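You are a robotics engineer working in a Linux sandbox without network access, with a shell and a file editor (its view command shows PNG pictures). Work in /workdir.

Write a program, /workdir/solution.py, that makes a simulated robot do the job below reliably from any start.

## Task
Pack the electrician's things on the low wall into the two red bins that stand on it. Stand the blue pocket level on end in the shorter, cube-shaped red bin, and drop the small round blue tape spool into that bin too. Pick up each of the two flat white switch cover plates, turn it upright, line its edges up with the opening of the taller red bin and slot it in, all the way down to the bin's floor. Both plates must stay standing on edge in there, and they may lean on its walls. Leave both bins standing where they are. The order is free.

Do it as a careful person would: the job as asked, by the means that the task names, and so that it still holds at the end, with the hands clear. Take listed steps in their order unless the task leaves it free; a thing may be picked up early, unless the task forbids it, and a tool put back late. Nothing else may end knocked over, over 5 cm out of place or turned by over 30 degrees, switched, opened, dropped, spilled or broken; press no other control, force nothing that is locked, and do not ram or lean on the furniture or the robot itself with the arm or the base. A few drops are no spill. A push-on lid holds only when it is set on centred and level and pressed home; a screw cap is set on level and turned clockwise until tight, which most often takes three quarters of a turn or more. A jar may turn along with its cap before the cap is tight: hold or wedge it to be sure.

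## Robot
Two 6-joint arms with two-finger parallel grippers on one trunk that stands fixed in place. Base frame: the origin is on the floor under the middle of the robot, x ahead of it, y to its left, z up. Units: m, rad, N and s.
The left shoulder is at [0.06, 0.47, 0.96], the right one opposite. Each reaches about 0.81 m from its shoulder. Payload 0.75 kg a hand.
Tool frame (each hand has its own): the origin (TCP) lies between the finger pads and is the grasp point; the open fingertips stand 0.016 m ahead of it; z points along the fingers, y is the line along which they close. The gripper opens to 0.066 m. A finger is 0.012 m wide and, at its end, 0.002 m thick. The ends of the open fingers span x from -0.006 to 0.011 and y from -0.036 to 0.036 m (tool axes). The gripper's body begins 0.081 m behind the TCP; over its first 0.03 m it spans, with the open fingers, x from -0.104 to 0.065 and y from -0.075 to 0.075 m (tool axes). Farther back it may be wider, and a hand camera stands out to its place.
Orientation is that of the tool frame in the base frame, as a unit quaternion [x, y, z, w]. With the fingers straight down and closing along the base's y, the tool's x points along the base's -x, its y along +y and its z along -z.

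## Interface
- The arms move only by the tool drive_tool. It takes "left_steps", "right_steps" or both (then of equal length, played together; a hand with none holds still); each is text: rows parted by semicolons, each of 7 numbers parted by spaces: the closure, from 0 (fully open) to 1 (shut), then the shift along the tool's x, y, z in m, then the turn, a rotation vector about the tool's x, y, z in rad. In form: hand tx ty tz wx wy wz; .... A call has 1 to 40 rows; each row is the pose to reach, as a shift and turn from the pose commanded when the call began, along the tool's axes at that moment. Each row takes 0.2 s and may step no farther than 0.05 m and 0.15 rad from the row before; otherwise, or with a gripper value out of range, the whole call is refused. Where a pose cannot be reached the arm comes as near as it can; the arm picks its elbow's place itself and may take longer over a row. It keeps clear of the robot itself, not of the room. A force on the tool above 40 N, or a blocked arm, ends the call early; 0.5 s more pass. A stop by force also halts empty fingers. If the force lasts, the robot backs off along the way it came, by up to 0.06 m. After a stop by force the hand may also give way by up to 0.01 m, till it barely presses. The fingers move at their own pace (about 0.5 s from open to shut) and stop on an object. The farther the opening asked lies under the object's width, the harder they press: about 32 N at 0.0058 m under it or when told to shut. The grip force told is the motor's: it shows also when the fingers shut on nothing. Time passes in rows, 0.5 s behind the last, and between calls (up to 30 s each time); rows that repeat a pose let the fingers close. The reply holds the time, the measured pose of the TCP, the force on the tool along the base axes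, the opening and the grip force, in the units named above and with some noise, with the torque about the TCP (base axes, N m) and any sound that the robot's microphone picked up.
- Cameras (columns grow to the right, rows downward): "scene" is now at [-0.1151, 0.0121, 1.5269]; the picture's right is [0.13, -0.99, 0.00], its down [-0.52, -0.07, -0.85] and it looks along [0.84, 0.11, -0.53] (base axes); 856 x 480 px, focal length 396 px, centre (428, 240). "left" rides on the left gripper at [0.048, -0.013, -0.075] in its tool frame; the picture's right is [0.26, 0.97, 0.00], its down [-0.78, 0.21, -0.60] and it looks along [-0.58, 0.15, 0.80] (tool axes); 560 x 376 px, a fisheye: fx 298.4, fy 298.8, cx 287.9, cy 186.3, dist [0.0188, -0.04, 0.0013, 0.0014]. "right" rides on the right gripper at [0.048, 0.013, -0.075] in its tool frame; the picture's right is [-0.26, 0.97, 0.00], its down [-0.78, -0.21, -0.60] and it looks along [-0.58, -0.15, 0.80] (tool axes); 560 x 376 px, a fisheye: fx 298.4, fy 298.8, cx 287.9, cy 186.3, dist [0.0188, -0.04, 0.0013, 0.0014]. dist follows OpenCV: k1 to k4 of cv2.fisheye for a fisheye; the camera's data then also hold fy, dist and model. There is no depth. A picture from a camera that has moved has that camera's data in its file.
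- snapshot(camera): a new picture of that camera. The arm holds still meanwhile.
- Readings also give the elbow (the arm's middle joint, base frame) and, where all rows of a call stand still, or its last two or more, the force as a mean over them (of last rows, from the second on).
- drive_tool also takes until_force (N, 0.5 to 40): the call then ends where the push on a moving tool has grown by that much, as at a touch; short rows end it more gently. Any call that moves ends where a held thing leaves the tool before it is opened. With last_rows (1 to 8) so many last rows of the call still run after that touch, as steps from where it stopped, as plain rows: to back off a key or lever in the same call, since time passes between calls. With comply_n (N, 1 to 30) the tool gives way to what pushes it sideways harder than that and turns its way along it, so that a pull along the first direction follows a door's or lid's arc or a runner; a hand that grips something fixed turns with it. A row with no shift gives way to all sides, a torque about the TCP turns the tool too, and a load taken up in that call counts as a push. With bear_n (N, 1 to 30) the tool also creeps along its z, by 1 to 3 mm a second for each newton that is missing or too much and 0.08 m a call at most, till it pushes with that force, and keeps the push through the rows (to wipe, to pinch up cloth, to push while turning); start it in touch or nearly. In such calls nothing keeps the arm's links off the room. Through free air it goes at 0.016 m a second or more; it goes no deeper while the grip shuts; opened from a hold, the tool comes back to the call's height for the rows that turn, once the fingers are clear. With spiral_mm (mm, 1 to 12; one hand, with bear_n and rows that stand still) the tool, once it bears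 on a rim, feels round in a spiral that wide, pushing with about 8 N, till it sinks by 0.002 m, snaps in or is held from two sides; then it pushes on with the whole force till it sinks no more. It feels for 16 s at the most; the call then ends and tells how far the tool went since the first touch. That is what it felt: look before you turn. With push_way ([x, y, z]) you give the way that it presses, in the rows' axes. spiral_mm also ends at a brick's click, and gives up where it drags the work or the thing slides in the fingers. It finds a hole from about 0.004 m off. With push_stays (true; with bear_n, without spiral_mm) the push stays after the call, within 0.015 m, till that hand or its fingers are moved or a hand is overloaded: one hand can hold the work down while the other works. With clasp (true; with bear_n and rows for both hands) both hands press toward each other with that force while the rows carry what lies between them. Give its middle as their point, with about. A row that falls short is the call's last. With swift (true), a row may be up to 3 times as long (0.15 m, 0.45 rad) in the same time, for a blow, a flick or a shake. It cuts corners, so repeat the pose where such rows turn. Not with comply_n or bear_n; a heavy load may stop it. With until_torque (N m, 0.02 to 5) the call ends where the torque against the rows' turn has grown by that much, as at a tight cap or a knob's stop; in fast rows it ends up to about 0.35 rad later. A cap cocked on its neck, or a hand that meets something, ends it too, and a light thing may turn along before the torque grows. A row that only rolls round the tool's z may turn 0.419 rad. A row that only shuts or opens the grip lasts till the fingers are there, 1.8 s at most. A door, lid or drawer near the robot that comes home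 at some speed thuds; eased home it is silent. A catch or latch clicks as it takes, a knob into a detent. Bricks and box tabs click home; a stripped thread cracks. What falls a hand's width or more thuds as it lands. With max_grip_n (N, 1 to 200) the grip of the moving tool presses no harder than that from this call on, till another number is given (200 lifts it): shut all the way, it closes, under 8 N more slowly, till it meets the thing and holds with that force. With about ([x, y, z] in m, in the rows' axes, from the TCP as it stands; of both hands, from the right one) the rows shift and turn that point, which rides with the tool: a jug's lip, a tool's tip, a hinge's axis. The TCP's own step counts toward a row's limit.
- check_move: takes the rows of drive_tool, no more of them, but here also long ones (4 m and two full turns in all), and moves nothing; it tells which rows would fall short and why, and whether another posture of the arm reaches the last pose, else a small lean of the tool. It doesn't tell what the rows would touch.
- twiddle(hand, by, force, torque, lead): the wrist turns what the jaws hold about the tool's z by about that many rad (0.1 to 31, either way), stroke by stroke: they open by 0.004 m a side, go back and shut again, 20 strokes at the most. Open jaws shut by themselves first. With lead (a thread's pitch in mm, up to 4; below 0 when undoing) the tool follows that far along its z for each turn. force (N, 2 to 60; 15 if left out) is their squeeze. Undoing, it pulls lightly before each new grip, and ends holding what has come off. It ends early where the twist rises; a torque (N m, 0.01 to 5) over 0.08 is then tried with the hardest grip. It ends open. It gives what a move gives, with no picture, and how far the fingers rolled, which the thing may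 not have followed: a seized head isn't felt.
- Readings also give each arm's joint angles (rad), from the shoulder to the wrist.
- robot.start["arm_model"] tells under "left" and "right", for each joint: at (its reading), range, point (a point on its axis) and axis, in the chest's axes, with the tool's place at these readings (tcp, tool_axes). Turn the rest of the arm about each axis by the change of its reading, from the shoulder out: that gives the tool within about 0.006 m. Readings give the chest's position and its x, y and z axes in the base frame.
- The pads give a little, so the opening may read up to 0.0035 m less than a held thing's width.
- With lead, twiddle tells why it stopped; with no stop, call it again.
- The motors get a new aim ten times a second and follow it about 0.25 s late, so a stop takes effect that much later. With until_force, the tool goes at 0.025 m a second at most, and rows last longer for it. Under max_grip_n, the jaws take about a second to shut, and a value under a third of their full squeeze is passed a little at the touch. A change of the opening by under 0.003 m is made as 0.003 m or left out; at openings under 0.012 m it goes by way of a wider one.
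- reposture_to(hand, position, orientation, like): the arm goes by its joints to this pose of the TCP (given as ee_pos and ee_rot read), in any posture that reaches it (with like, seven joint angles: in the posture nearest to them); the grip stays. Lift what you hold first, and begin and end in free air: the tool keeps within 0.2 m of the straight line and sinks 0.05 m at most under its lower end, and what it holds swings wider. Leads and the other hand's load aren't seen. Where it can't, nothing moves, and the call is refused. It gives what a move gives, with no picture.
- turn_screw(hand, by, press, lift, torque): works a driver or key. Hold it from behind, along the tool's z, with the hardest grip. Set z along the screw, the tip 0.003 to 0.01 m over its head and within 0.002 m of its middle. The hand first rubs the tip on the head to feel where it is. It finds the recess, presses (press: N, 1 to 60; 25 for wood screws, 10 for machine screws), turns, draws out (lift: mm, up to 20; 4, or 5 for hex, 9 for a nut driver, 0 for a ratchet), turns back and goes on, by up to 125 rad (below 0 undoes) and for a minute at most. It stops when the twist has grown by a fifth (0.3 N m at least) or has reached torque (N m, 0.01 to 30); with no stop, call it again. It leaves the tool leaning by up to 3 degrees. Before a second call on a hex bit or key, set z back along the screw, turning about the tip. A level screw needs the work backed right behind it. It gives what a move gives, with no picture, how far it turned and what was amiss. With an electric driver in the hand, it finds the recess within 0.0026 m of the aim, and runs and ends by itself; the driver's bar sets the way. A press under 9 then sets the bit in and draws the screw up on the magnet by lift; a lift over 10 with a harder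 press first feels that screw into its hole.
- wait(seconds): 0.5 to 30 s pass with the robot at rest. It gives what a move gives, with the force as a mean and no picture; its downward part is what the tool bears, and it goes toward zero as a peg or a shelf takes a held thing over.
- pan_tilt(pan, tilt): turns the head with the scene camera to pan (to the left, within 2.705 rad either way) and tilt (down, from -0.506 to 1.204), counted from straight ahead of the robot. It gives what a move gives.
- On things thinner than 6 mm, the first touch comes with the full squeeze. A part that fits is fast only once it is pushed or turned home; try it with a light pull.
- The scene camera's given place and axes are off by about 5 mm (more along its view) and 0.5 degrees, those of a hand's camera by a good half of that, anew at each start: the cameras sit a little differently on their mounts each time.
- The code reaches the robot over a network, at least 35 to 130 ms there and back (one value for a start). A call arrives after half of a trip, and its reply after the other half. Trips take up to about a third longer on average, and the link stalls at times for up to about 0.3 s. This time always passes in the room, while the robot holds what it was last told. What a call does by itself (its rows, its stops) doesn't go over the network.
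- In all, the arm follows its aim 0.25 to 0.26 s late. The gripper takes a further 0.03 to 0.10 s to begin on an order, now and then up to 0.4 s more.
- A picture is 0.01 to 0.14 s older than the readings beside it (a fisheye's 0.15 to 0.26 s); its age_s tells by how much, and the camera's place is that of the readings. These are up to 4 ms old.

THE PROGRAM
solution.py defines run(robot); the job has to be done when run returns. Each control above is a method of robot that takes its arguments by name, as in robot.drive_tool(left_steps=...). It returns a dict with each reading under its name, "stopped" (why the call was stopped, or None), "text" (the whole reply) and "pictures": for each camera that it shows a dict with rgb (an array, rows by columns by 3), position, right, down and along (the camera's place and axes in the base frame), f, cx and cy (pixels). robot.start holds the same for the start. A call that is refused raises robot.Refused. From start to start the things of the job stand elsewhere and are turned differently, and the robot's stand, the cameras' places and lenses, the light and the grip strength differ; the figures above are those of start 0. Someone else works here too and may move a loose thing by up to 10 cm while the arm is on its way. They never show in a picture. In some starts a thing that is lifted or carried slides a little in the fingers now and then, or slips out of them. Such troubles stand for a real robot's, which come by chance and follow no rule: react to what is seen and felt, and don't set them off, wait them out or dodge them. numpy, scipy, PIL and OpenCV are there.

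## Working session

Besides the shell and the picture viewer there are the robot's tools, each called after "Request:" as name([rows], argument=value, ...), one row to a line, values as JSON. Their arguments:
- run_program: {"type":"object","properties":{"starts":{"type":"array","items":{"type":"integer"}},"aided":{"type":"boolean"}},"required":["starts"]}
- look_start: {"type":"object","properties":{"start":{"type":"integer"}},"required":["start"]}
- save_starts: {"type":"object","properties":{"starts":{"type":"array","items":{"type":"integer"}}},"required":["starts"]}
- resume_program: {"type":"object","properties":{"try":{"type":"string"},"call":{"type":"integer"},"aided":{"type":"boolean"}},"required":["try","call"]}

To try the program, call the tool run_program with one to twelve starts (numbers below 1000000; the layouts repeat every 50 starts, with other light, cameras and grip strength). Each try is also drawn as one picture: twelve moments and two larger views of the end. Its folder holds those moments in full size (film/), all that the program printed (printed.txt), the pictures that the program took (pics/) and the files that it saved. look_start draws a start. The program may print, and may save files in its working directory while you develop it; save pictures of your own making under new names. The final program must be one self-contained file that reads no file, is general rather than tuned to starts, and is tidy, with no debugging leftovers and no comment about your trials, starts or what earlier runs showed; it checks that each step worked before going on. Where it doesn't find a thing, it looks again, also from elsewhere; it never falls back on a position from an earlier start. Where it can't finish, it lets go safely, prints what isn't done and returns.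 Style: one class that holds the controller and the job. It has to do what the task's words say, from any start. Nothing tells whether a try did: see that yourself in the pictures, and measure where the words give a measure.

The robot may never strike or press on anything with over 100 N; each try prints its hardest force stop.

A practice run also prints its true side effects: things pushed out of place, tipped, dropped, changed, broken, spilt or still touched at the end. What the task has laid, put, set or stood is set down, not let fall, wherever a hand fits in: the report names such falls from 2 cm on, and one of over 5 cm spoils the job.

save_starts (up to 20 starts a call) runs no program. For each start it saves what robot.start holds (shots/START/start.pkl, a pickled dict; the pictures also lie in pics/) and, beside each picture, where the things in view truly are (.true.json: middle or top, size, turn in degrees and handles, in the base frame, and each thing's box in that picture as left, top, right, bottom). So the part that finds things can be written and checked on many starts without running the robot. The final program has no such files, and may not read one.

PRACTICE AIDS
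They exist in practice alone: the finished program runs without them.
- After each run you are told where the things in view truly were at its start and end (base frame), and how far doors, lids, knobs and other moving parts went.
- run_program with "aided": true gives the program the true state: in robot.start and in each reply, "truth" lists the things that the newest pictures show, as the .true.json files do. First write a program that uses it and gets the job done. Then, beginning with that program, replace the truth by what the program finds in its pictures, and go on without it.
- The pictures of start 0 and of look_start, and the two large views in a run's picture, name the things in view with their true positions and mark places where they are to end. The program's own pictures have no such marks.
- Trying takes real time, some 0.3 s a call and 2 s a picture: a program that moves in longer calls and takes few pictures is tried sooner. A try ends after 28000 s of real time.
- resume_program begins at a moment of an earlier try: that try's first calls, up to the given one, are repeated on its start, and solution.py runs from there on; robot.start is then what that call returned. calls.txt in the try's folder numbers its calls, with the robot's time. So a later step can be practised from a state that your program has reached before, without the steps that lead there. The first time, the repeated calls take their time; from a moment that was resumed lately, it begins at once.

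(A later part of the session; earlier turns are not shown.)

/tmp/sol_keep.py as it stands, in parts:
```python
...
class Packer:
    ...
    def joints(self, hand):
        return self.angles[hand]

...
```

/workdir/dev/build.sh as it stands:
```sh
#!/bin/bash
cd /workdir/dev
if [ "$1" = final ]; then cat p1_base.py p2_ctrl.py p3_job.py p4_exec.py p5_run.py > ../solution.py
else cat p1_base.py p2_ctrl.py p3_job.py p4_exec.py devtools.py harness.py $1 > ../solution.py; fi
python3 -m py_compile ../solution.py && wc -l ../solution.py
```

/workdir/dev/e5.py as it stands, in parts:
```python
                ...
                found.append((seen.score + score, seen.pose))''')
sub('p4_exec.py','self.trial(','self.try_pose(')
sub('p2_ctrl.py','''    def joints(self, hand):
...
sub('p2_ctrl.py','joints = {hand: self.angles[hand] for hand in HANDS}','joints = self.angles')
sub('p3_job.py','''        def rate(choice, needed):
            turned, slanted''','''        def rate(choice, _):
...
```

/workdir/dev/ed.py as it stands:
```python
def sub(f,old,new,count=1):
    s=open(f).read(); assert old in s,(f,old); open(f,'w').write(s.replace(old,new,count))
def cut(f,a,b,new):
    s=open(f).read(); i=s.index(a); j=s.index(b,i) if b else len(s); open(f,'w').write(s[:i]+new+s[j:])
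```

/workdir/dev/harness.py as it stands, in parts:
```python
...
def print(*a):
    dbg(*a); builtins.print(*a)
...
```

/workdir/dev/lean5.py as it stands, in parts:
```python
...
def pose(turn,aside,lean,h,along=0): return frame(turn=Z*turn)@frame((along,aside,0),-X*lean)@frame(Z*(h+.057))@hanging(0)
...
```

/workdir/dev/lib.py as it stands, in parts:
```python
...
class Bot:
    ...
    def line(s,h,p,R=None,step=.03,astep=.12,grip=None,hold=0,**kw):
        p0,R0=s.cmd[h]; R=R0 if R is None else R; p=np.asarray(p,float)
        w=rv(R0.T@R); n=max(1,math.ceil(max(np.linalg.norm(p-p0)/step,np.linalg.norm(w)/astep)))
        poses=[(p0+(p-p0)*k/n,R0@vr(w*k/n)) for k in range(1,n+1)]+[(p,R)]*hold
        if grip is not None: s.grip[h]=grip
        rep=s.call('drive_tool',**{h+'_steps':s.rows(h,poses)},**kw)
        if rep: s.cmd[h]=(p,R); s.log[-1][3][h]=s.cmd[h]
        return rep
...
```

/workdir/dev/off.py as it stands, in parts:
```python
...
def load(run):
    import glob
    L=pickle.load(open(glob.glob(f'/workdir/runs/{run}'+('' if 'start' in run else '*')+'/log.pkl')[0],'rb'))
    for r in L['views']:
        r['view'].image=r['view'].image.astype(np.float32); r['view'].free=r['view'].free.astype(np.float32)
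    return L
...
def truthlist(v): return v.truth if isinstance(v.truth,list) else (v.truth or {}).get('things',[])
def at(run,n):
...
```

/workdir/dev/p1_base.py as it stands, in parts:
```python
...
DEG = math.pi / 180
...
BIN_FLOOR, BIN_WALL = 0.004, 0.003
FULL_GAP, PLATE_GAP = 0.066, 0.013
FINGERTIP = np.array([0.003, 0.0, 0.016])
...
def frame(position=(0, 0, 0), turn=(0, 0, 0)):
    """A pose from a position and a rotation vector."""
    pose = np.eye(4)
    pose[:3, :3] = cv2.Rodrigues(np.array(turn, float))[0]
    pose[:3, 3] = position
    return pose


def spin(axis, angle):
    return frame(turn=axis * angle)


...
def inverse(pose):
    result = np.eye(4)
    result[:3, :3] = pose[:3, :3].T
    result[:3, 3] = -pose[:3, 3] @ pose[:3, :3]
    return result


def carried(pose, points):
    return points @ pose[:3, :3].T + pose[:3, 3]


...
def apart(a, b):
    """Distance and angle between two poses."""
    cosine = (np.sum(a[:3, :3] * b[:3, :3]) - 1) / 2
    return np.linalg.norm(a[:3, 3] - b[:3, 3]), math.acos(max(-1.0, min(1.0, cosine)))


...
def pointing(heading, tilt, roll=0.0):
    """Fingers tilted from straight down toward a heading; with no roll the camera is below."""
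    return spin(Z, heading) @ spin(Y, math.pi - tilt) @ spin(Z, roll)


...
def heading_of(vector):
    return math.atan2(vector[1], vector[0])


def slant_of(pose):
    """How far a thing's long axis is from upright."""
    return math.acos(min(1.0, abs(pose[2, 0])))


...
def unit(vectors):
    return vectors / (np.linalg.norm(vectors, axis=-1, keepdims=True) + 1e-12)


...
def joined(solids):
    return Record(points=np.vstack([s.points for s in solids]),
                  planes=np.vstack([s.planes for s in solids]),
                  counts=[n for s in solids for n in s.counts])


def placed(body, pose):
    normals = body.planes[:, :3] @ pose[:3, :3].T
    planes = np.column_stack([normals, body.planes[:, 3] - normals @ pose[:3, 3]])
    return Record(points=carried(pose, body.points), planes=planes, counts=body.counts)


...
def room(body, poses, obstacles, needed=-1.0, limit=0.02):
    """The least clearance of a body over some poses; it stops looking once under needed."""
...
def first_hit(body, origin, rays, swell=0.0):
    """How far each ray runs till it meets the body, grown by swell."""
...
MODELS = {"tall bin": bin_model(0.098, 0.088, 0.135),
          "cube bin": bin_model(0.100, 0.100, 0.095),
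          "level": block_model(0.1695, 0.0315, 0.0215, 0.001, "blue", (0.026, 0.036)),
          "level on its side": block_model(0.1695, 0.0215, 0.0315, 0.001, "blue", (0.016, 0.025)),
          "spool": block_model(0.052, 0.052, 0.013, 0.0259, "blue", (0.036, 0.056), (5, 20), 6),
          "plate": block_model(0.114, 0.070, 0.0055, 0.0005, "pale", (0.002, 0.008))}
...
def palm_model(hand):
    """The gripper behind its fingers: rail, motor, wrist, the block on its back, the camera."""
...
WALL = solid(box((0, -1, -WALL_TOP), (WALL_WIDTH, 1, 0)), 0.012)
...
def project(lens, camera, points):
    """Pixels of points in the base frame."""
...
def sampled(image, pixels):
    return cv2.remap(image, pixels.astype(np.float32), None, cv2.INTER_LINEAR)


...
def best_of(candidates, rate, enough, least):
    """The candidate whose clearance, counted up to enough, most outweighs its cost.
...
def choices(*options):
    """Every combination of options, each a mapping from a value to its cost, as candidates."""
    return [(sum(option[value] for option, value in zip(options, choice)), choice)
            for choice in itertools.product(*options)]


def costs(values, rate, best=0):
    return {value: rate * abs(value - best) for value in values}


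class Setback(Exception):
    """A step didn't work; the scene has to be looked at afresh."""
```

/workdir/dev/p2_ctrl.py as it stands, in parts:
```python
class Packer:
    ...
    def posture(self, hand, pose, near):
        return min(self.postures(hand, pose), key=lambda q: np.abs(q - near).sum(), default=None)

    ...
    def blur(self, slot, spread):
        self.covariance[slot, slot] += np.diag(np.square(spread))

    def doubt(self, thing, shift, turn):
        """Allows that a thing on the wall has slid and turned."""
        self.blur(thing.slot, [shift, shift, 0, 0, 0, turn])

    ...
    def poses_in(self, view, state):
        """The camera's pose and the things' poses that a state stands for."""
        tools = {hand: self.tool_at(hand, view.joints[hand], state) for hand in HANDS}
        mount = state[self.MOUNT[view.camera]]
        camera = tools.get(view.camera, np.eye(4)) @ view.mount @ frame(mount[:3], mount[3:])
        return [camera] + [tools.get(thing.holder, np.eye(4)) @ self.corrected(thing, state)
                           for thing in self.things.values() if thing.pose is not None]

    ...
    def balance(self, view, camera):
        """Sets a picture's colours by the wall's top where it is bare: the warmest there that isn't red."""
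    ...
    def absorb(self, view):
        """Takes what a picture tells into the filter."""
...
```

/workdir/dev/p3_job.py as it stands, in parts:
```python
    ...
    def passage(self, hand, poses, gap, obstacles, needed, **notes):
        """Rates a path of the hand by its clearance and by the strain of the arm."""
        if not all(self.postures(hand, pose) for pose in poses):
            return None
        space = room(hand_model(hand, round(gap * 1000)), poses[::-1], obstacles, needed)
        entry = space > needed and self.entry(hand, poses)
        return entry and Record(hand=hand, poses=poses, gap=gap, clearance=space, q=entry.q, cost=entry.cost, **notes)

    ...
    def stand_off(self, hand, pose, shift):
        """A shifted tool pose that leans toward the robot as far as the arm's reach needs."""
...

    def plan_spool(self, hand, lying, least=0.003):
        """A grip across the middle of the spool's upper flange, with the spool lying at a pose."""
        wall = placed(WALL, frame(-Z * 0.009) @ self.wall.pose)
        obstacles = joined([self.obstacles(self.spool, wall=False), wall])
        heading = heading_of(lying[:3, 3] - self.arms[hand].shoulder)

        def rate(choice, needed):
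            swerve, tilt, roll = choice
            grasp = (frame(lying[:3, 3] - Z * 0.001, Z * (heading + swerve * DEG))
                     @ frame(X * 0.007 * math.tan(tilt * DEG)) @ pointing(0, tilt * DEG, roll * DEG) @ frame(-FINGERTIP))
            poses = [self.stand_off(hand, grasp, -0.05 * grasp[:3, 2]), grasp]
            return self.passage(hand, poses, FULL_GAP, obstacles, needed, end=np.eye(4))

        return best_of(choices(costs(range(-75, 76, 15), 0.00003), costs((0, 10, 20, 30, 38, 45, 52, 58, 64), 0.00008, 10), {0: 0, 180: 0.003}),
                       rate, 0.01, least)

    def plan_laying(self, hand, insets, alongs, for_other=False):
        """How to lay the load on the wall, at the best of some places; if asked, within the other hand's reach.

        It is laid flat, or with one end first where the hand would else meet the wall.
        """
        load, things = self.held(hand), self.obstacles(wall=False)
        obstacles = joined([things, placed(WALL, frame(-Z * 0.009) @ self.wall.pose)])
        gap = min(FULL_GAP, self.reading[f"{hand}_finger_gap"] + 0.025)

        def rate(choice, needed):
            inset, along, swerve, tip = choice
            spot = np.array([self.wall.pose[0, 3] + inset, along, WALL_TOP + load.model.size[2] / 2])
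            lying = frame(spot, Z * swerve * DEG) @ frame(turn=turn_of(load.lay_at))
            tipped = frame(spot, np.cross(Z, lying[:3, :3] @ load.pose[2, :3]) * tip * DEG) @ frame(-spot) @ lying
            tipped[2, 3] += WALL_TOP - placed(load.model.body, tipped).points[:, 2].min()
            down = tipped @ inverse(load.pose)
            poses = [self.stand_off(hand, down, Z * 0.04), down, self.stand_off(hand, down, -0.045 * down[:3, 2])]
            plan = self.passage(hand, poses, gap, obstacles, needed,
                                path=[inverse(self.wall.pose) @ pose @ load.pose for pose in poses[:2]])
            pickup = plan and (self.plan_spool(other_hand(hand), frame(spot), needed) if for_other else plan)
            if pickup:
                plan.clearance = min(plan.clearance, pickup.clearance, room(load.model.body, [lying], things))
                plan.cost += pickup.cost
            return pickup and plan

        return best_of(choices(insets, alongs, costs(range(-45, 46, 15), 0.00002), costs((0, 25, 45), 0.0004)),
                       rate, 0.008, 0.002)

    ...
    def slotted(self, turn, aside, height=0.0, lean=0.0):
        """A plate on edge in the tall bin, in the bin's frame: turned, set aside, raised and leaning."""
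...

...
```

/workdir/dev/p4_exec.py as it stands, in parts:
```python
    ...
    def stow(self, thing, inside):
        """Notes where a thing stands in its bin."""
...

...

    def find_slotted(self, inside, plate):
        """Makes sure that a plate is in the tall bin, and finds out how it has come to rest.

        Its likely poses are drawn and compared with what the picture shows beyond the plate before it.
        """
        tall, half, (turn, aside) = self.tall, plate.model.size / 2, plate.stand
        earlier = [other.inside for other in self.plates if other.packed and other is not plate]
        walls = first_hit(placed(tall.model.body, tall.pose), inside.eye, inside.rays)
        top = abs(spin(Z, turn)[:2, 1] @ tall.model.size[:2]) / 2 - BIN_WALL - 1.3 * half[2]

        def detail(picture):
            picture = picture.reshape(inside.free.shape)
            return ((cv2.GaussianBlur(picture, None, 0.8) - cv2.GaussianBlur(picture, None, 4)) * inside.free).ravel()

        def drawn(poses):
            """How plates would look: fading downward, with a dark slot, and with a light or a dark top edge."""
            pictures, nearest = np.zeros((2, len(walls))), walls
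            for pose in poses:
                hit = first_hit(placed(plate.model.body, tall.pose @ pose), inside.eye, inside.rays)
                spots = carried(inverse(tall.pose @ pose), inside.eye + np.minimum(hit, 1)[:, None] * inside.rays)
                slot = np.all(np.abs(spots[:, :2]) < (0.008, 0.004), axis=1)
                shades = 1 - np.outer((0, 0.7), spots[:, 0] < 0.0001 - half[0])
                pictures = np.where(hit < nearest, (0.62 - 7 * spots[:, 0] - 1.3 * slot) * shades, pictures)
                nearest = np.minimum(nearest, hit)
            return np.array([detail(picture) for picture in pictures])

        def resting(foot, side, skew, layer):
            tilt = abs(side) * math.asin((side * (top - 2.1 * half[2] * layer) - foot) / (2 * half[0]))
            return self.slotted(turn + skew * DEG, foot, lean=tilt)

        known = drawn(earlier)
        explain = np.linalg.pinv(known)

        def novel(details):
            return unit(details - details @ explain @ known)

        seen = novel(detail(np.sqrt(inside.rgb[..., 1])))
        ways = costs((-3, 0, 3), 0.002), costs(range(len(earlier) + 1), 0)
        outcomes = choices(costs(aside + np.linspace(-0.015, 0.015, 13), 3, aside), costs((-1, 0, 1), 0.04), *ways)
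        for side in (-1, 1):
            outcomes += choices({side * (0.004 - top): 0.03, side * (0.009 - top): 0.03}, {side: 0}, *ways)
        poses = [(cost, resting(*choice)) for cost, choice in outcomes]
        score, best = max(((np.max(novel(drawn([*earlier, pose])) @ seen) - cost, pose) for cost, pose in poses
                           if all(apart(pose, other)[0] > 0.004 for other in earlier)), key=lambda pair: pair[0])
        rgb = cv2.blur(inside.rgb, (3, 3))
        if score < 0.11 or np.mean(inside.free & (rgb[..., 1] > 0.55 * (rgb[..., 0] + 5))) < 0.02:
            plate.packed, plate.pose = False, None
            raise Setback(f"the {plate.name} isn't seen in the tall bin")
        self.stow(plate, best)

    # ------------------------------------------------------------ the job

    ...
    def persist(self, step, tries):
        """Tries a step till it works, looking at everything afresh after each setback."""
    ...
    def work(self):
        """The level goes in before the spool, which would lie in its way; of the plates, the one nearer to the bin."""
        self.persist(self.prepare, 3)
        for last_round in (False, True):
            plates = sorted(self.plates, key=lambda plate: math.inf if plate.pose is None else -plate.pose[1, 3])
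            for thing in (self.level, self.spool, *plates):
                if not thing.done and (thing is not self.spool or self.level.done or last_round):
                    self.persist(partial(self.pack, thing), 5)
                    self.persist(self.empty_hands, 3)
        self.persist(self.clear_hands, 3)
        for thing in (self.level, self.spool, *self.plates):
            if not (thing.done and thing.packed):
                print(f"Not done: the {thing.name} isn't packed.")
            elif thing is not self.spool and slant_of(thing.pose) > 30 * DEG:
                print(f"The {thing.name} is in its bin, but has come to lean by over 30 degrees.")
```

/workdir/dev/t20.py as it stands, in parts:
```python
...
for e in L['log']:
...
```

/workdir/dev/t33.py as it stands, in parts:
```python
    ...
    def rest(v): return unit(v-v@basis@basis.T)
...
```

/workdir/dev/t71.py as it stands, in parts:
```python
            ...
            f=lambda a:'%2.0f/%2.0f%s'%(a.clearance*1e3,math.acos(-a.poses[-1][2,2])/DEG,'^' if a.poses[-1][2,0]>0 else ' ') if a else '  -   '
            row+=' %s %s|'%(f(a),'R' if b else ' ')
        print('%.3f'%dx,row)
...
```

```bash
cd /workdir/dev; python3 t20.py 039_start37 86 101 left | cut -c1-220
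```

```text
86 wait 107.8 [ 0.569 -0.003  0.917] z [ 0.499 -0.452 -0.739] y [0.691 0.723 0.024] F [-16.7, 15.3, -0.2] gap 0.066 q [ 0.752  0.846  0.89  -0.014  0.668 -0.014] goal [ 0.752  0.848  0.886 -0.015  0.666 -0.016] None
88 drive_tool 109.8 [ 0.585 -0.013  0.897] z [ 0.504 -0.451 -0.737] y [0.693 0.72  0.034] F [-24.2, 23.2, -1.5] gap 0.066 q [ 0.747  0.97   0.719 -0.021  0.71  -0.019] goal [ 0.748  0.975  0.709 -0.016  0.713 -0.019] Non
       {'left_steps': '0.00000 -0.00030 0.00371 0.00004 -0.00384 -0.00128 -0.00260; 0.00000 -0.00119 0.00586 0.00009 -0.00633 -0.00448 0.00805; 0.00000 0.00020 0.00581 0.01365 -0.00655 0.00337 0.00772; 0.00000 0.00002 0.
89 wait 110.9 [ 0.585 -0.014  0.897] z [ 0.504 -0.451 -0.737] y [0.693 0.72  0.034] F [-23.9, 21.1, -1.1] gap 0.066 q [ 0.747  0.972  0.719 -0.021  0.71  -0.019] goal [ 0.748  0.975  0.709 -0.016  0.713 -0.019] None
91 drive_tool 112.9 [ 0.597 -0.024  0.884] z [ 0.507 -0.449 -0.736] y [0.691 0.722 0.035] F [-21.7, 20.0, 0.0] gap 0.066 q [ 0.747  1.11   0.494 -0.021  0.796 -0.021] goal [ 0.748  1.113  0.489 -0.017  0.794 -0.018] None
       {'left_steps': '0.00000 -0.00008 0.00001 0.00217 -0.00015 -0.00006 -0.00010; 0.00000 -0.00026 0.00003 0.00724 -0.00053 -0.00020 -0.00038; 0.00000 -0.00048 0.00007 0.01445 -0.00114 -0.00039 -0.00084; 0.00000 -0.000
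92 wait 114.0 [ 0.598 -0.024  0.884] z [ 0.507 -0.449 -0.736] y [0.691 0.722 0.035] F [-19.7, 17.7, 0.0] gap 0.066 q [ 0.747  1.11   0.492 -0.021  0.796 -0.021] goal [ 0.748  1.113  0.489 -0.017  0.794 -0.018] None
94 drive_tool 116.7 [ 0.598 -0.024  0.883] z [ 0.505 -0.448 -0.737] y [0.691 0.722 0.034] F [-10.4, 7.2, 2.2] gap 0.0503 q [ 0.747  1.112  0.492 -0.019  0.798 -0.021] goal [ 0.748  1.113  0.489 -0.017  0.794 -0.018] None
       {'left_steps': '1.00000 0.00000 0.00000 0.00000 0.00000 0.00000 0.00000; 1.00000 0.00000 0.00000 0.00000 0.00000 0.00000 0.00000; 1.00000 0.00000 0.00000 0.00000 0.00000 0.00000 0.00000', 'max_grip_n': 5}
95 drive_tool 118.0 [ 0.598 -0.024  0.882] z [ 0.504 -0.449 -0.738] y [0.69  0.723 0.031] F [-4.3, 3.8, 2.9] gap 0.05 q [ 0.747  1.112  0.494 -0.017  0.796 -0.021] goal [ 0.748  1.113  0.489 -0.017  0.794 -0.018] None
       {'left_steps': '1.00000 0.00000 0.00000 0.00000 0.00000 0.00000 0.00000; 1.00000 0.00000 0.00000 0.00000 0.00000 0.00000 0.00000; 1.00000 0.00000 0.00000 0.00000 0.00000 0.00000 0.00000', 'max_grip_n': 20}
96 drive_tool 119.2 [ 0.598 -0.024  0.895] z [ 0.525 -0.465 -0.712] y [0.691 0.722 0.037] F [-25.7, 22.6, -1.2] gap 0.05 q [ 0.747  1.056  0.578 -0.024  0.73  -0.021] goal [ 0.747  0.96   0.743 -0.015  0.557 -0.023] stop
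       {'left_steps': '1.00000 -0.02450 0.00121 -0.02270 -0.00163 -0.05467 -0.00013; 1.00000 -0.02837 0.00141 -0.02705 -0.00187 -0.07843 0.00069; 1.00000 -0.03389 0.00171 -0.03328 -0.00232 -0.11236 0.00173; 1.00000 -0.03
97 reposture_to 120.1 [ 0.598 -0.025  0.902] z [ 0.541 -0.485 -0.688] y [0.69  0.724 0.032] F [29.2, -26.5, -1.0] gap 0.05 q [ 0.747  1.026  0.628 -0.017  0.675 -0.021] goal [ 0.747  1.025  0.639 -0.016  0.664 -0.021] No
98 reposture_to 120.9 [ 0.597 -0.025  0.905] z [ 0.54  -0.488 -0.685] y [0.69  0.723 0.029] F [-21.4, 19.4, -2.0] gap 0.05 q [ 0.747  1.014  0.648 -0.016  0.665 -0.021] goal [ 0.747  0.99   0.695 -0.016  0.609 -0.022] st
99 wait 122.6 [ 0.597 -0.025  0.905] z [ 0.54  -0.488 -0.685] y [0.69  0.723 0.029] F [-20.6, 17.7, -3.0] gap 0.05 q [ 0.747  1.014  0.644 -0.016  0.668 -0.021] goal [ 0.747  1.013  0.647 -0.016  0.665 -0.021] None
100 drive_tool 124.0 [ 0.598 -0.026  0.918] z [ 0.567 -0.515 -0.643] y [0.689 0.724 0.028] F [26.6, -27.2, -1.2] gap 0.05 q [ 0.747  0.967  0.721 -0.014  0.581 -0.019] goal [ 0.747  0.949  0.74  -0.015  0.567 -0.022] Non
       {'left_steps': '1.00000 -0.01393 0.00051 -0.01177 -0.00074 -0.03238 -0.00007; 1.00000 -0.01913 0.00057 -0.01649 -0.00089 -0.05654 0.00017; 1.00000 -0.02655 0.00067 -0.02324 -0.00113 -0.09106 0.00046; 1.00000 -0.02
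101 pan_tilt 125.1 [ 0.598 -0.026  0.918] z [ 0.567 -0.515 -0.643] y [0.689 0.724 0.028] F [26.1, -24.2, -1.4] gap 0.05 q [ 0.747  0.967  0.721 -0.014  0.581 -0.019] goal [ 0.747  0.949  0.74  -0.015  0.567 -0.022] None
```

```bash
cd /workdir/dev; python3 - <<'E'
from ed import *
cut('p3_job.py','    def plan_spool(','    def plan_laying(','''    def plan_spool(self, hand, lying, least=0.003):
        """A grip across the middle of the spool's upper flange, with the spool lying at a pose."""
        wall = placed(WALL, self.wall.pose)
        obstacles = joined([self.obstacles(self.spool, wall=False), placed(wall, frame(-Z * 0.009))])
        heading = heading_of(lying[:3, 3] - self.arms[hand].shoulder)

        def rate(choice, needed):
            swerve, tilt, roll = choice
            grasp = (frame(lying[:3, 3] - Z * 0.001, Z * (heading + swerve * DEG))
                     @ frame(X * 0.007 * math.tan(tilt * DEG)) @ pointing(0, tilt * DEG, roll * DEG) @ frame(-FINGERTIP))
            poses = [self.stand_off(hand, grasp, -0.05 * grasp[:3, 2]), grasp]
            plan = self.passage(hand, poses, FULL_GAP, obstacles, needed, end=np.eye(4))
            if plan:
                plan.clearance = min(plan.clearance, room(palm_model(hand), poses, wall))
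            return plan

        return best_of(choices(costs(range(-75, 76, 15), 0.00003), costs((0, 10, 20, 30, 38, 45, 52, 58), 0.00008, 10),
                               {0: 0, 180: 0.003}), rate, 0.01, least)

''')
E
python3 t71.py
```

```text
wall 0.5182246760362669 reach 0.6058781833308667 0.19966537005700308
gap 0.102 yaw 0
0.026    -    R|   -    R|  9/58  R|  9/58  R| 10/52  R| 10/52  R| 10/45  R| 11/38  R| 11/30  R| 10/30  R|
0.045    -    R|   -    R|   -    R|  9/58  R| 10/52  R| 10/52  R| 10/45  R| 11/38   | 11/38   | 11/30   |
0.065    -    R|   -    R|   -    R|   -    R|  9/58^ R| 10/52  R|  9/52  R| 10/45  R| 11/38   | 11/38   |
0.080    -    R|   -    R|   -    R|   -    R|   -     | 10/52   |  8/52   | 10/52   | 10/45   | 11/38   |
0.090    -    R|   -    R|   -    R|   -    R|   -     |   -     |  8/52   | 10/52   | 10/45   | 10/45   |
0.100    -    R|   -    R|   -    R|   -     |   -     |   -     |  5/58^  | 10/52   | 10/52   | 10/45   |
gap 0.115 yaw 30
0.026    -    R|   -    R|  9/58  R|  9/58  R| 10/52  R| 10/52  R| 10/45  R| 11/38  R| 11/30  R| 10/30  R|
0.045    -    R|   -    R|   -    R|  9/58  R| 10/52  R| 10/52  R| 10/45  R| 11/38  R| 11/38  R| 11/30  R|
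0.065    -    R|   -    R|   -    R|   -    R|  9/58^ R| 10/52  R|  9/52  R| 10/45  R| 11/38  R| 11/38   |
0.080    -    R|   -    R|   -    R|   -    R|   -    R| 10/52  R|  8/52  R| 10/52  R| 10/45   | 11/38   |
0.090    -    R|   -    R|   -    R|   -    R|   -    R|   -    R|  8/52  R| 10/52   | 10/45   | 10/45   |
0.100    -    R|   -    R|   -    R|   -    R|   -    R|   -    R|  5/58^ R| 10/52   | 10/52   | 10/45   |
         -0.16 |   -0.14 |   -0.12 |   -0.10 |   -0.08 |   -0.06 |   -0.04 |   -0.02 |   -0.00 |    0.02 |
```

```bash
cd /workdir/dev; python3 - <<'E'
from ed import *
cut('p3_job.py','    def plan_spool(','    def plan_laying(','''    def plan_spool(self, hand, lying, least=0.003):
        """A grip across the middle of the spool's upper flange, with the spool lying at a pose."""
        wall = placed(WALL, self.wall.pose)
        obstacles = joined([self.obstacles(self.spool, wall=False), placed(wall, frame(-Z * 0.009))])
        heading = heading_of(lying[:3, 3] - self.arms[hand].shoulder)

        def rate(choice, needed):
            swerve, tilt = choice
            grasp = (frame(lying[:3, 3] - Z * 0.001, Z * (heading + swerve * DEG))
                     @ frame(X * 0.007 * math.tan(tilt * DEG)) @ pointing(0, tilt * DEG) @ frame(-FINGERTIP))
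            poses = [self.stand_off(hand, grasp, -0.05 * grasp[:3, 2]), grasp]
            plan = self.passage(hand, poses, FULL_GAP, obstacles, needed, end=np.eye(4))
            if plan:
                plan.clearance = min(plan.clearance, room(palm_model(hand), poses, wall))
            return plan

        return best_of(choices(costs(range(-75, 76, 5), 0.00003),
                               costs((0, 10, 20, 30, 38, 45, 50, 54, 58, 62), 0.00008, 10)), rate, 0.01, least)

''')
E
sed -i "s/'R' if b else ' '/'R%d'%min(9,b.clearance*1e3) if b else '  '/; s/for gap,yaw in .*/for gap,yaw in ((0.102,0),(0.11,30),(0.12,45)):/" t71.py; time python3 t71.py
```

```text
wall 0.5182246760362669 reach 0.6058781833308667 0.19966537005700308
gap 0.102 yaw 0
0.026    -    R9|   -    R9|  9/62  R9| 10/54  R9| 10/50  R9| 10/50  R9| 10/45  R9| 11/38  R9| 11/30  R9| 10/30  R6|
0.045    -    R9|   -    R9|   -    R9|  9/58  R9| 10/54  R9| 10/50  R9| 10/45  R8| 11/38  R8| 11/38  R4| 11/30    |
0.065    -    R9|   -    R9|   -    R9|   -    R9|  9/58  R9| 10/50  R9| 10/50  R9| 10/45  R6| 11/38    | 11/38    |
0.080    -    R9|   -    R8|   -    R7|   -    R7|   -      |  7/54    | 10/50    | 10/50    | 10/45    | 11/38    |
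0.090    -    R9|   -    R9|   -    R9|   -    R5|   -    R3|   -      | 10/50    | 10/50    | 10/45    | 10/45    |
0.100    -    R9|   -    R9|   -    R7|   -    R5|   -      |   -      |  7/54    | 10/50    | 10/50    | 10/45    |
gap 0.11 yaw 30
0.026    -    R9|   -    R9|  9/62  R9| 10/54  R9| 10/50  R9| 10/50  R9| 10/45  R9| 11/38  R9| 11/30  R9| 10/30  R9|
0.045    -    R9|   -    R9|   -    R9|  9/58  R9| 10/54  R9| 10/50  R9| 10/45  R9| 11/38  R9| 11/38  R9| 11/30  R9|
0.065    -    R9|   -    R9|   -    R9|   -    R9|  9/58  R9| 10/50  R9| 10/50  R9| 10/45  R9| 11/38  R9| 11/38  R4|
0.080    -    R9|   -    R9|   -    R9|   -    R9|   -    R8|  7/54  R7| 10/50  R5| 10/50  R4| 10/45    | 11/38    |
0.090    -    R9|   -    R9|   -    R9|   -    R7|   -    R5|   -    R4| 10/50    | 10/50    | 10/45    | 10/45    |
0.100    -    R9|   -    R8|   -    R5|   -    R5|   -      |   -      |  7/54    | 10/50    | 10/50    | 10/45    |
gap 0.12 yaw 45
0.026    -    R9|   -    R9|  9/62  R9| 10/54  R9| 10/50  R9| 10/50  R9| 10/45  R9| 11/38  R9| 11/30  R9| 10/30  R9|
0.045    -    R9|   -    R9|   -    R9|  9/58  R9| 10/54  R9| 10/50  R9| 10/45  R9| 11/38  R9| 11/38  R9| 11/30  R9|
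0.065    -    R9|   -    R9|   -    R9|   -    R9|  9/58  R9| 10/50  R9| 10/50  R9| 10/45  R9| 11/38  R8| 11/38  R4|
0.080    -    R9|   -    R9|   -    R9|   -    R9|   -    R9|  7/54  R6| 10/50  R4| 10/50  R4| 10/45    | 11/38    |
0.090    -    R9|   -    R9|   -    R9|   -    R8|   -    R5|   -    R5| 10/50    | 10/50    | 10/45    | 10/45    |
0.100    -    R9|   -    R9|   -    R8|   -    R6|   -    R6|   -      |  7/54    | 10/50    | 10/50    | 10/45    |
         -0.16 |   -0.14 |   -0.12 |   -0.10 |   -0.08 |   -0.06 |   -0.04 |   -0.02 |   -0.00 |    0.02 |
real	0m42.576s
user	0m42.022s
sys	0m0.268s
```

```bash
cd /workdir/dev; grep -B3 SLOTTED ../runs/039_start30/debug.txt | cut -c1-150; cat ../runs/038_start30/pics/214_right.json | head -c 600; ls t*.py | tr '\n' ' '; grep -l find_slotted t*.py
```

```text
   c177 gap 0.066 -> 0.0659
 v38 c182 right sur 3 tall 0.89/135 (6,1,1,0°); cube 0.95/12 (5,6,0,-0°); firs 0.99/40 (6,-1,-0,-0°);
   TRUTH v38 [('switch c', (0.559, -0.228, 0.933), 160.0), ('tall par', (0.561, -0.223, 0.939), -85.0)]
   SLOTTED second plate planned [0. 3.] est [ 0.  3. -6.] lean 0 true [-5.  2. -6.]
--
   c289 gap 0.066 -> 0.0655
 v65 c294 right sur 3 tall 0.94/136 (5,1,1,0°); cube 0.98/13 (5,6,1,-1°);
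   TRUTH v65 [('switch c', (0.559, -0.228, 0.933), 44.0), ('switch c', (0.573, -0.221, 0.933), 158.0), ('tall par', (0.561, -0.223, 0.939), -85.0)]
   SLOTTED first plate planned [  0. -10.] est [  0. -13.  -6.] lean 0 true [-5.  2. -6.] [  1. -12.  -6.]
{"position": [0.5642, -0.2361, 1.1983], "right": [-0.3096, -0.9446, -0.1086], "down": [-0.9328, 0.2797, 0.2274], "along": [-0.1844, 0.1717, -0.9677], "f": 298.4, "cx": 287.9, "cy": 186.3, "fy": 298.8, "dist": [0.0188, -0.04, 0.0013, 0.0014], "model": "fisheye", "age_s": 0.237}t1.py t10.py t11.py t12.py t13.py t13b.py t14.py t15.py t16.py t17.py t18.py t19.py t2.py t20.py t21.py t22.py t23.py t24.py t25.py t26.py t27.py t28.py t29.py t3.py t30.py t31.py t32.py t33.py t34.py t35.py t36.py t37.py t38.py t39.py t4.py t40.py t41.py t42.py t42b.py t43.py t44.py t45.py t46.py t47.py t48.py t49.py t5.py t50.py t51.py t52.py t53.py t54.py t55.py t56.py t57.py t58.py t6.py t60.py t61.py t62.py t63.py t7.py t70.py t71.py t8.py t9.py track.py t29.py
```

```bash
cd /workdir/dev; cat > rebuild.py <<'E'
from off import *
import glob,os
def view_from(P,tmpl,run,n):
    """a view from a saved picture of an unaided run, with mount and lens of a logged view"""
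    f=glob.glob(f'/workdir/runs/{run}/pics/{n:03d}_*.png')[0]; j=json.load(open(f[:-4]+'.json')); cam=tmpl.camera
    told=frame(j['position']); told[:3,:3]=Rotation.from_matrix(np.array([j[k] for k in('right','down','along')]).T).as_matrix()
    st=P.state.copy(); P.state[18:30]=0; q=P.posture(cam,told@inverse(tmpl.mount),tmpl.joints[cam]); P.state=st
    v=copy.copy(tmpl); v.joints={**tmpl.joints,cam:q}; v.image=cv2.imread(f)[...,::-1].astype(np.float32); P.angles=v.joints
    P.balance(v,P.poses_in(v,P.state)[0]); return v
def inside_of(P,view,vessel):
    camera, steps = P.poses_in(view, P.state)[0], np.linspace(-0.46, 0.46, 80)
    spots = carried(vessel.pose, np.array(list(itertools.product(steps, steps, [0.5]))) * vessel.model.size)
    pixels = project(view.lens, camera, spots).reshape(len(steps), len(steps), 2)
    return Record(view=view, eye=camera[:3, 3], rays=unit(spots - camera[:3, 3]),
                      free=sampled(view.free, pixels) > 0.99, rgb=sampled(cv2.blur(view.image, (2, 2)), pixels))
E
cat > t72.py <<'E'
from rebuild import *
P,t=at('039_start30',65); v=view_from(P,t,'038_start30',333); P.doubt(P.tall,.002,DEG); P.absorb(v)
cam=P.poses_in(v,P.state)[0]; print(P.tall.pose[:3,3],heading_of(P.tall.pose[:3,0])/DEG)
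S=6; im=cv2.resize((255*np.clip(v.image/255,0,1)**.5)[60:220,240:400,::-1].astype(np.uint8),None,fx=S,fy=S,interpolation=cv2.INTER_CUBIC)
a,b=im.copy(),im.copy()
turn=P.plates[0].stand[0]; half=MODELS['plate'].size/2; top=abs(spin(Z,turn)[:2,1]@P.tall.model.size[:2])/2-BIN_WALL-1.3*half[2]
for foot,col in ((0,(0,255,0)),(0.012,(0,255,255)),(0.024,(255,0,255)),(0.032,(255,255,0))):
    tilt=math.asin((-(top-2.1*half[2])-foot)/(2*half[0])); T=P.tall.pose@P.slotted(turn,foot,lean=tilt)
    print(foot,tilt/DEG,T[:3,3]*1e3)
    for pts in ([[half[0],-half[1],0],[half[0],half[1],0]],[[-half[0],-half[1],0],[-half[0],half[1],0]],[[0,-.004,0],[0,.004,0]]):
        z=half[2]*np.sign(T[2,2]); px=(project(v.lens,cam,carried(T,np.array(pts)+Z*z))-[240,60]+.5)*S
        cv2.line(b,tuple(px[0].astype(int)),tuple(px[1].astype(int)),col,1)
cv2.imwrite('/tmp/a.png',cv2.resize(np.hstack([a,b]),None,fx=.7,fy=.7,interpolation=cv2.INTER_AREA))
E
python3 t72.py
```

```text
[ 0.57 -0.22  0.94] 94.53358531633327
0 -16.11890066686708 [ 581.92 -220.29  930.76]
0.012 -22.513104986029035 [ 575.94 -220.77  928.66]
0.024 -29.21957708888678 [ 569.96 -221.24  925.75]
0.032 -33.940614825985264 [ 565.97 -221.56  923.29]
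```

View /tmp/a.png

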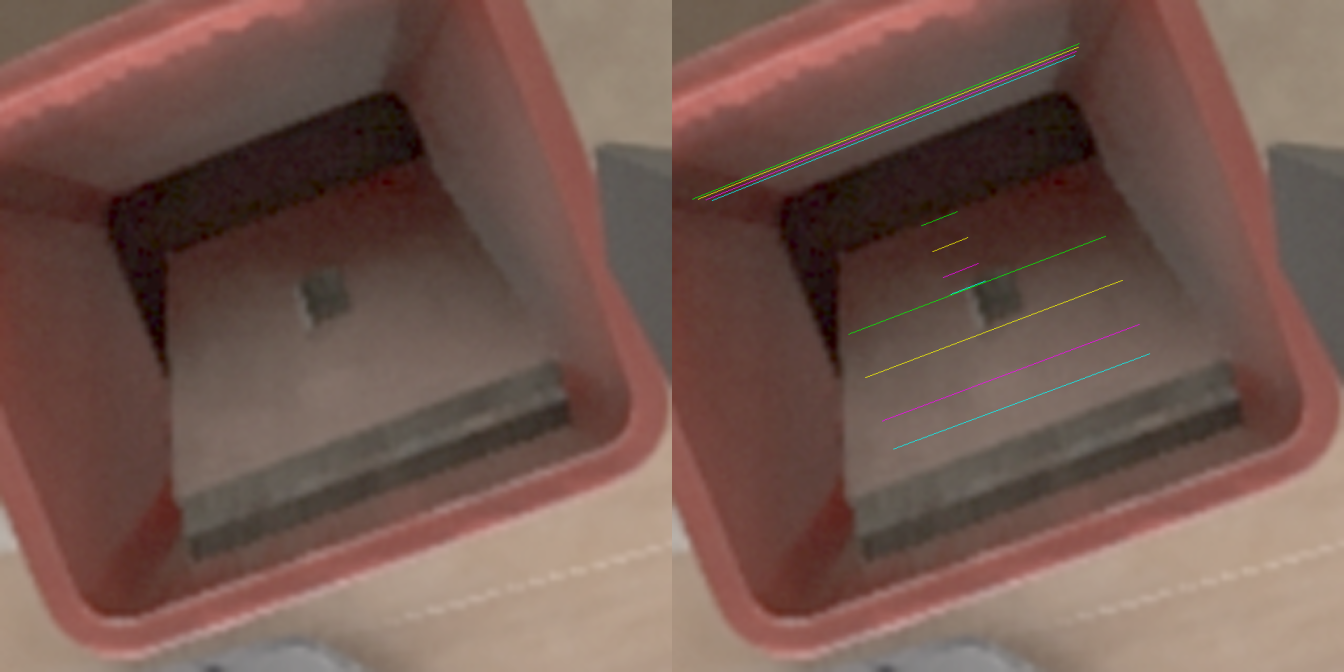

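```bash
cd /workdir/dev; cat t29.py | head -40; ls ../runs/*/log.pkl | wc -l; ls -d ../runs/*/log.pkl | cut -d/ -f3 | cut -c1-3 | uniq -c | tr '\n' ' '
```

```text
exec(open('off.py').read())
import glob,re
np.set_printoptions(precision=0,suppress=True,linewidth=200)
for run in sorted(sum([glob.glob(f'../runs/{a}*') for a in sys.argv[1:]],[])):
    ns=[int(n) for n in re.findall(r'TRUTH v(\d+) \[\(\'switch',open(run+'/debug.txt').read())]; run=run.split('/')[-1]; L=load(run)
    for n in ns:
        P,v=at(L,n); ps=[p for p in P.plates if p.packed]
        if not ps: continue
        prev=[r for r in L['views'] if r['n']==n-1][0]; p=[p for p in ps if prev['things'][p.name][1]]
        if not p: continue
        p=p[0]
        if abs(wrapped(p.stand[0],math.pi/2))>.1: continue
        P.take=lambda c:v; P.set_gap=lambda *a:0; P.travel=lambda *a:0; P.viewpoint=lambda *a:0
        s=P.peer('right',P.tall); t0=time.time()
        try: P.find_slotted(s,p)
        except Setback as e: print(run,n,e); continue
        T=p.inside; tl=truthlist(v)
        tr=[carried(inverse(P.tall.pose),np.array(k['centre'])-np.array(b['centre'])+P.tall.pose[:3,3]) for k in tl if 'plate' in k['name'] and k['centre'][2]>.9 for b in tl if b['name']=='tall parts bin' and 'centre' in b]
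        print(run[4:],n,'%.1fs'%(time.time()-t0),'est',T[:3,3]*1e3,'lean %.0f'%(slant_of(T)/DEG),'true',*[t*1e3 for t in tr])
143
      1 004       2 005       1 006       1 007       2 008       1 009       1 010       1 011       1 012       4 014       6 015       2 020      10 021       8 022      12 023       8 025       8 026      10 027      10 028      10 033       6 034      12 035      12 036      12 037       2 039 
```

```bash
cd /workdir/dev; cat > t73.py <<'E'
from rebuild import *
import re,time
np.set_printoptions(precision=0,suppress=True,linewidth=200)
errs=[]
for run in sorted(sum([glob.glob(f'../runs/{a}*') for a in sys.argv[1:]],[])):
    ns=[int(n) for n in re.findall(r'TRUTH v(\d+) \[\(\'switch',open(run+'/debug.txt').read())]; run=run.split('/')[-1]; L=load(run)
    for n in ns:
        P,v=at(L,n); ps=[p for p in P.plates if p.packed]
        if len(ps)<2: continue
        prev=[r for r in L['views'] if r['n']==n-1][0]; p=[p for p in ps if prev['things'][p.name][1]]
        if not p: continue
        p=p[0]; P.absorb(v); s=inside_of(P,v,P.tall); t0=time.time()
        try: P.find_slotted(s,p)
        except Setback as e: print(run,n,e); continue
        tl=truthlist(v)
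        tr=[carried(inverse(P.tall.pose),np.array(k['centre'])-np.array(b['centre'])+P.tall.pose[:3,3]) for k in tl if 'plate' in k['name'] and k['centre'][2]>.9 for b in tl if b['name']=='tall parts bin' and 'centre' in b]
        ax=spin(Z,p.stand[0])[:3,1]; est=sorted(q.inside[:3,3]@ax*1e3 for q in ps); tru=sorted(t@ax*1e3 for t in tr)
        e=max(min(abs(a-b) for a in est) for b in tru) if tru else -1; errs.append(e)
        if e>4.5 or max(slant_of(q.inside) for q in ps)>10*DEG: print(run,n,'%.1fs'%(time.time()-t0),'est',np.array(est),'lean',np.array([slant_of(q.inside)/DEG for q in ps]),'true',np.array(tru),np.array([t[2]*1e3 for t in tr]),'err %.0f'%e)
print(len(errs),np.mean(errs),np.sum(np.array(errs)>4.5))
P,t=at('039_start30',65); v=view_from(P,t,'038_start30',333); P.doubt(P.tall,.002,DEG); P.absorb(v)
P.plates[0].stand=(0,-.012); P.find_slotted(inside_of(P,v,P.tall),P.plates[0]); print([slant_of(q.inside)/DEG for q in P.plates])
E
time python3 t73.py 034 035 036 037 039
```

```text
034_start123 69 0.4s est [-23.   3.] lean [12.  0.] true [-25.   3.] [-6. -7.] err 2
034_start27 75 0.4s est [-23.   1.] lean [11.  0.] true [-25.   1.] [-6. -7.] err 2
034_start70 77 0.4s est [-13.  -0.] lean [28.  0.] true [-21. -10.] [ -9. -11.] err 8
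035_start152 67 0.4s est [-7. -0.] lean [0. 0.] true [-12.  -1.] [-6. -6.] err 5
035_start157 89 0.4s est [-14.   3.] lean [0. 0.] true [-26.   4.] [-6. -7.] err 11
036_start151 77 0.4s est [ 1. 25.] lean [13.  0.] true [ 2. 21.] [-6. -7.] err 3
037_start163 79 0.4s est [-3. 23.] lean [11.  0.] true [-3. 23.] [-6. -7.] err 0
037_start175 84 0.4s est [-3. 22.] lean [12.  0.] true [-4. 23.] [-6. -7.] err 1
037_start213 83 0.4s est [-20.   6.] lean [ 0. 18.] true [-18.   7.] [-8. -6.] err 2
43 1.8730090031342623 3
[35.284132356951396, 0.0]
real	0m30.798s
user	0m34.494s
sys	0m2.742s
```

```bash
cd /workdir/dev; python3 - <<'E'
from ed import *
cut('p4_exec.py','    def find_slotted(','    # ------------------------------------------------------------ the job','''    def find_slotted(self, inside, plate):
        """Makes sure that a plate is in the tall bin, and finds out how it has come to rest.

        Its likely poses are drawn and compared with what the picture shows beyond the plate
        before it, which stands as it stood or has been tipped against the wall.
        """
        tall, half, (turn, aside) = self.tall, plate.model.size / 2, plate.stand
        first = next((other for other in self.plates if other.packed and other is not plate), None)
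        walls = first_hit(placed(tall.model.body, tall.pose), inside.eye, inside.rays)
        top = abs(spin(Z, turn)[:2, 1] @ tall.model.size[:2]) / 2 - BIN_WALL - 1.3 * half[2]

        def detail(picture):
            picture = picture.reshape(inside.free.shape)
            return ((cv2.GaussianBlur(picture, None, 0.8) - cv2.GaussianBlur(picture, None, 4)) * inside.free).ravel()

        def drawn(poses):
            """How plates would look: fading downward, with a dark slot, and with a light or a dark top edge."""
            pictures, nearest = np.zeros((2, len(walls))), walls
            for pose in poses:
                hit = first_hit(placed(plate.model.body, tall.pose @ pose), inside.eye, inside.rays)
                spots = carried(inverse(tall.pose @ pose), inside.eye + np.minimum(hit, 1)[:, None] * inside.rays)
                slot = np.all(np.abs(spots[:, :2]) < (0.008, 0.004), axis=1)
                shades = 1 - np.outer((0, 0.7), spots[:, 0] < 0.0001 - half[0])
                pictures = np.where(hit < nearest, (0.62 - 7 * spots[:, 0] - 1.3 * slot) * shades, pictures)
                nearest = np.minimum(nearest, hit)
            return np.array([detail(picture) for picture in pictures])

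        def resting(foot, side, skew, layer):
            tilt = abs(side) * math.asin((side * (top - 2.1 * half[2] * layer) - foot) / (2 * half[0]))
            return self.slotted(turn + skew * DEG, foot, lean=tilt)

        def beside(earlier):
            """The plate's likeliest pose beside earlier ones, and how much of the picture they leave unexplained."""
            known = drawn(earlier)
            explain = np.linalg.pinv(known)

            def novel(details):
                return details - details @ explain @ known

            seen = novel(detail(np.sqrt(inside.rgb[..., 1])))
            score, pose = max(((np.max(unit(novel(drawn([*earlier, pose]))) @ unit(seen)) - cost, pose)
                               for cost, pose in poses if all(apart(pose, other)[0] > 0.004 for other in earlier)),
                              key=lambda pair: pair[0])
            return Record(earlier=earlier, pose=pose, score=score, rest=seen @ seen * (1 - score ** 2))

        ways = costs((-3, 0, 3), 0.002), costs((0, 1) if first else (0,), 0)
        outcomes = choices(costs(aside + np.linspace(-0.015, 0.015, 13), 3, aside), costs((-1, 0, 1), 0.04), *ways)
        for side in (-1, 1):
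            outcomes += choices({side * (0.004 - top): 0.03, side * (0.009 - top): 0.03}, {side: 0}, *ways)
        poses = [(cost, resting(*choice)) for cost, choice in outcomes]
        before = [[first.inside]] if first else [[]]
        if first and slant_of(first.inside) < 5 * DEG:
            foot = carried(spin(Z, -turn) @ first.inside, X * half[0])[1]
            before.append([resting(foot, math.copysign(1, foot - aside), 0, 0)])
        best = min(map(beside, before), key=lambda found: found.rest)
        rgb = cv2.blur(inside.rgb, (3, 3))
        if best.score < 0.11 or np.mean(inside.free & (rgb[..., 1] > 0.55 * (rgb[..., 0] + 5))) < 0.02:
            plate.packed, plate.pose = False, None
            raise Setback(f"the {plate.name} isn't seen in the tall bin")
        for thing, pose in zip((plate, first), (best.pose, *best.earlier)):
            self.stow(thing, pose)

''')
E
time python3 t73.py 033 034 035 036 037 039
```

```text
033_start109 60 0.8s est [-9. -0.] lean [0. 0.] true [-14.  -1.] [-6. -6.] err 6
033_start115 92 1.0s est [-20.  12.] lean [ 0. 21.] true [-17.  12.] [-9. -6.] err 3
033_start128 53 0.8s est [-23.   8.] lean [ 0. 17.] true [-23.   6.] [-6. -8.] err 2
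033_start27 99 0.8s est [ 9. 18.] lean [20. 16.] true [10. 20.] [-8. -9.] err 2
034_start123 69 0.9s est [-23.   3.] lean [12.  0.] true [-25.   3.] [-6. -7.] err 2
034_start27 75 0.8s est [-23.   1.] lean [11.  0.] true [-25.   1.] [-6. -7.] err 2
034_start70 77 0.9s est [-23. -12.] lean [29. 23.] true [-21. -10.] [ -9. -11.] err 2
035_start152 67 0.8s est [-7. -0.] lean [0. 0.] true [-12.  -1.] [-6. -6.] err 5
035_start157 89 0.8s est [-14.   3.] lean [0. 0.] true [-26.   4.] [-6. -7.] err 11
035_start158 61 0.8s est [-18.  -1.] lean [ 0. 13.] true [-7. 20.] [-6. -8.] err 21
036_start151 77 0.8s est [ 1. 25.] lean [13.  0.] true [ 2. 21.] [-6. -7.] err 3
037_start163 79 0.8s est [-3. 23.] lean [11.  0.] true [-3. 23.] [-6. -7.] err 0
037_start175 84 0.8s est [-3. 22.] lean [12.  0.] true [-4. 23.] [-6. -7.] err 1
037_start213 83 0.4s est [-20.   6.] lean [ 0. 18.] true [-18.   7.] [-8. -6.] err 2
51 2.1392341234494183 4
[0.0, 17.57618580674461]
real	0m56.720s
user	1m2.296s
sys	0m1.893s
```

```bash
cd /workdir/dev; cp p4_exec.py /tmp/p4_keep.py; python3 - <<'E'
from ed import *
sub('p4_exec.py','        best = min(map(beside, before), key=lambda found: found.rest)\n','''        fs=list(map(beside, before))
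        if len(fs)>1 and fs[1].rest<1.1*fs[0].rest: print('    ratio %.2f'%(fs[1].rest/fs[0].rest),['%.2f %.0f'%(f.score,slant_of(f.pose)/DEG) for f in fs])
        best = min(fs, key=lambda found: found.rest)
''')
E
python3 t73.py 033 034 035 036 037 039 | grep -A1 ratio | cut -c1-150; cp /tmp/p4_keep.py p4_exec.py
```

```text
    ratio 0.94 ['0.76 0', '0.77 0']
033_start115 92 1.0s est [-20.  12.] lean [ 0. 21.] true [-17.  12.] [-9. -6.] err 3
--
    ratio 0.98 ['0.26 20', '0.30 20']
033_start27 99 0.8s est [ 9. 18.] lean [20. 16.] true [10. 20.] [-8. -9.] err 2
--
    ratio 1.02 ['0.23 9', '0.76 0']
034_start27 75 0.9s est [-23.   1.] lean [11.  0.] true [-25.   1.] [-6. -7.] err 2
    ratio 0.99 ['0.25 28', '0.13 29']
034_start70 77 0.8s est [-23. -12.] lean [29. 23.] true [-21. -10.] [ -9. -11.] err 2
--
    ratio 0.98 ['0.17 9', '0.51 0']
035_start158 61 0.8s est [-18.  -1.] lean [ 0. 13.] true [-7. 20.] [-6. -8.] err 21
--
    ratio 0.97 ['0.18 35', '0.11 0']
[0.0, 17.57618580674461]
```

```bash
cd /workdir/dev; cp bak/p4_exec_c9.py p4_exec.py; sed -i 's/is in its bin, but has come to lean by over 30 degrees/is in its bin, but seems to lean by over 30 degrees/' p4_exec.py; cat > x6.py <<'E'
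def experiment(P):
    P.persist(P.prepare,3)
    for thing in (P.level,P.spool):
        P.persist(partial(P.pack,thing),5); P.persist(P.empty_hands,3)
    P.persist(P.clear_hands,3)
E
./build.sh x6.py
```

```text
2147 ../solution.py
```

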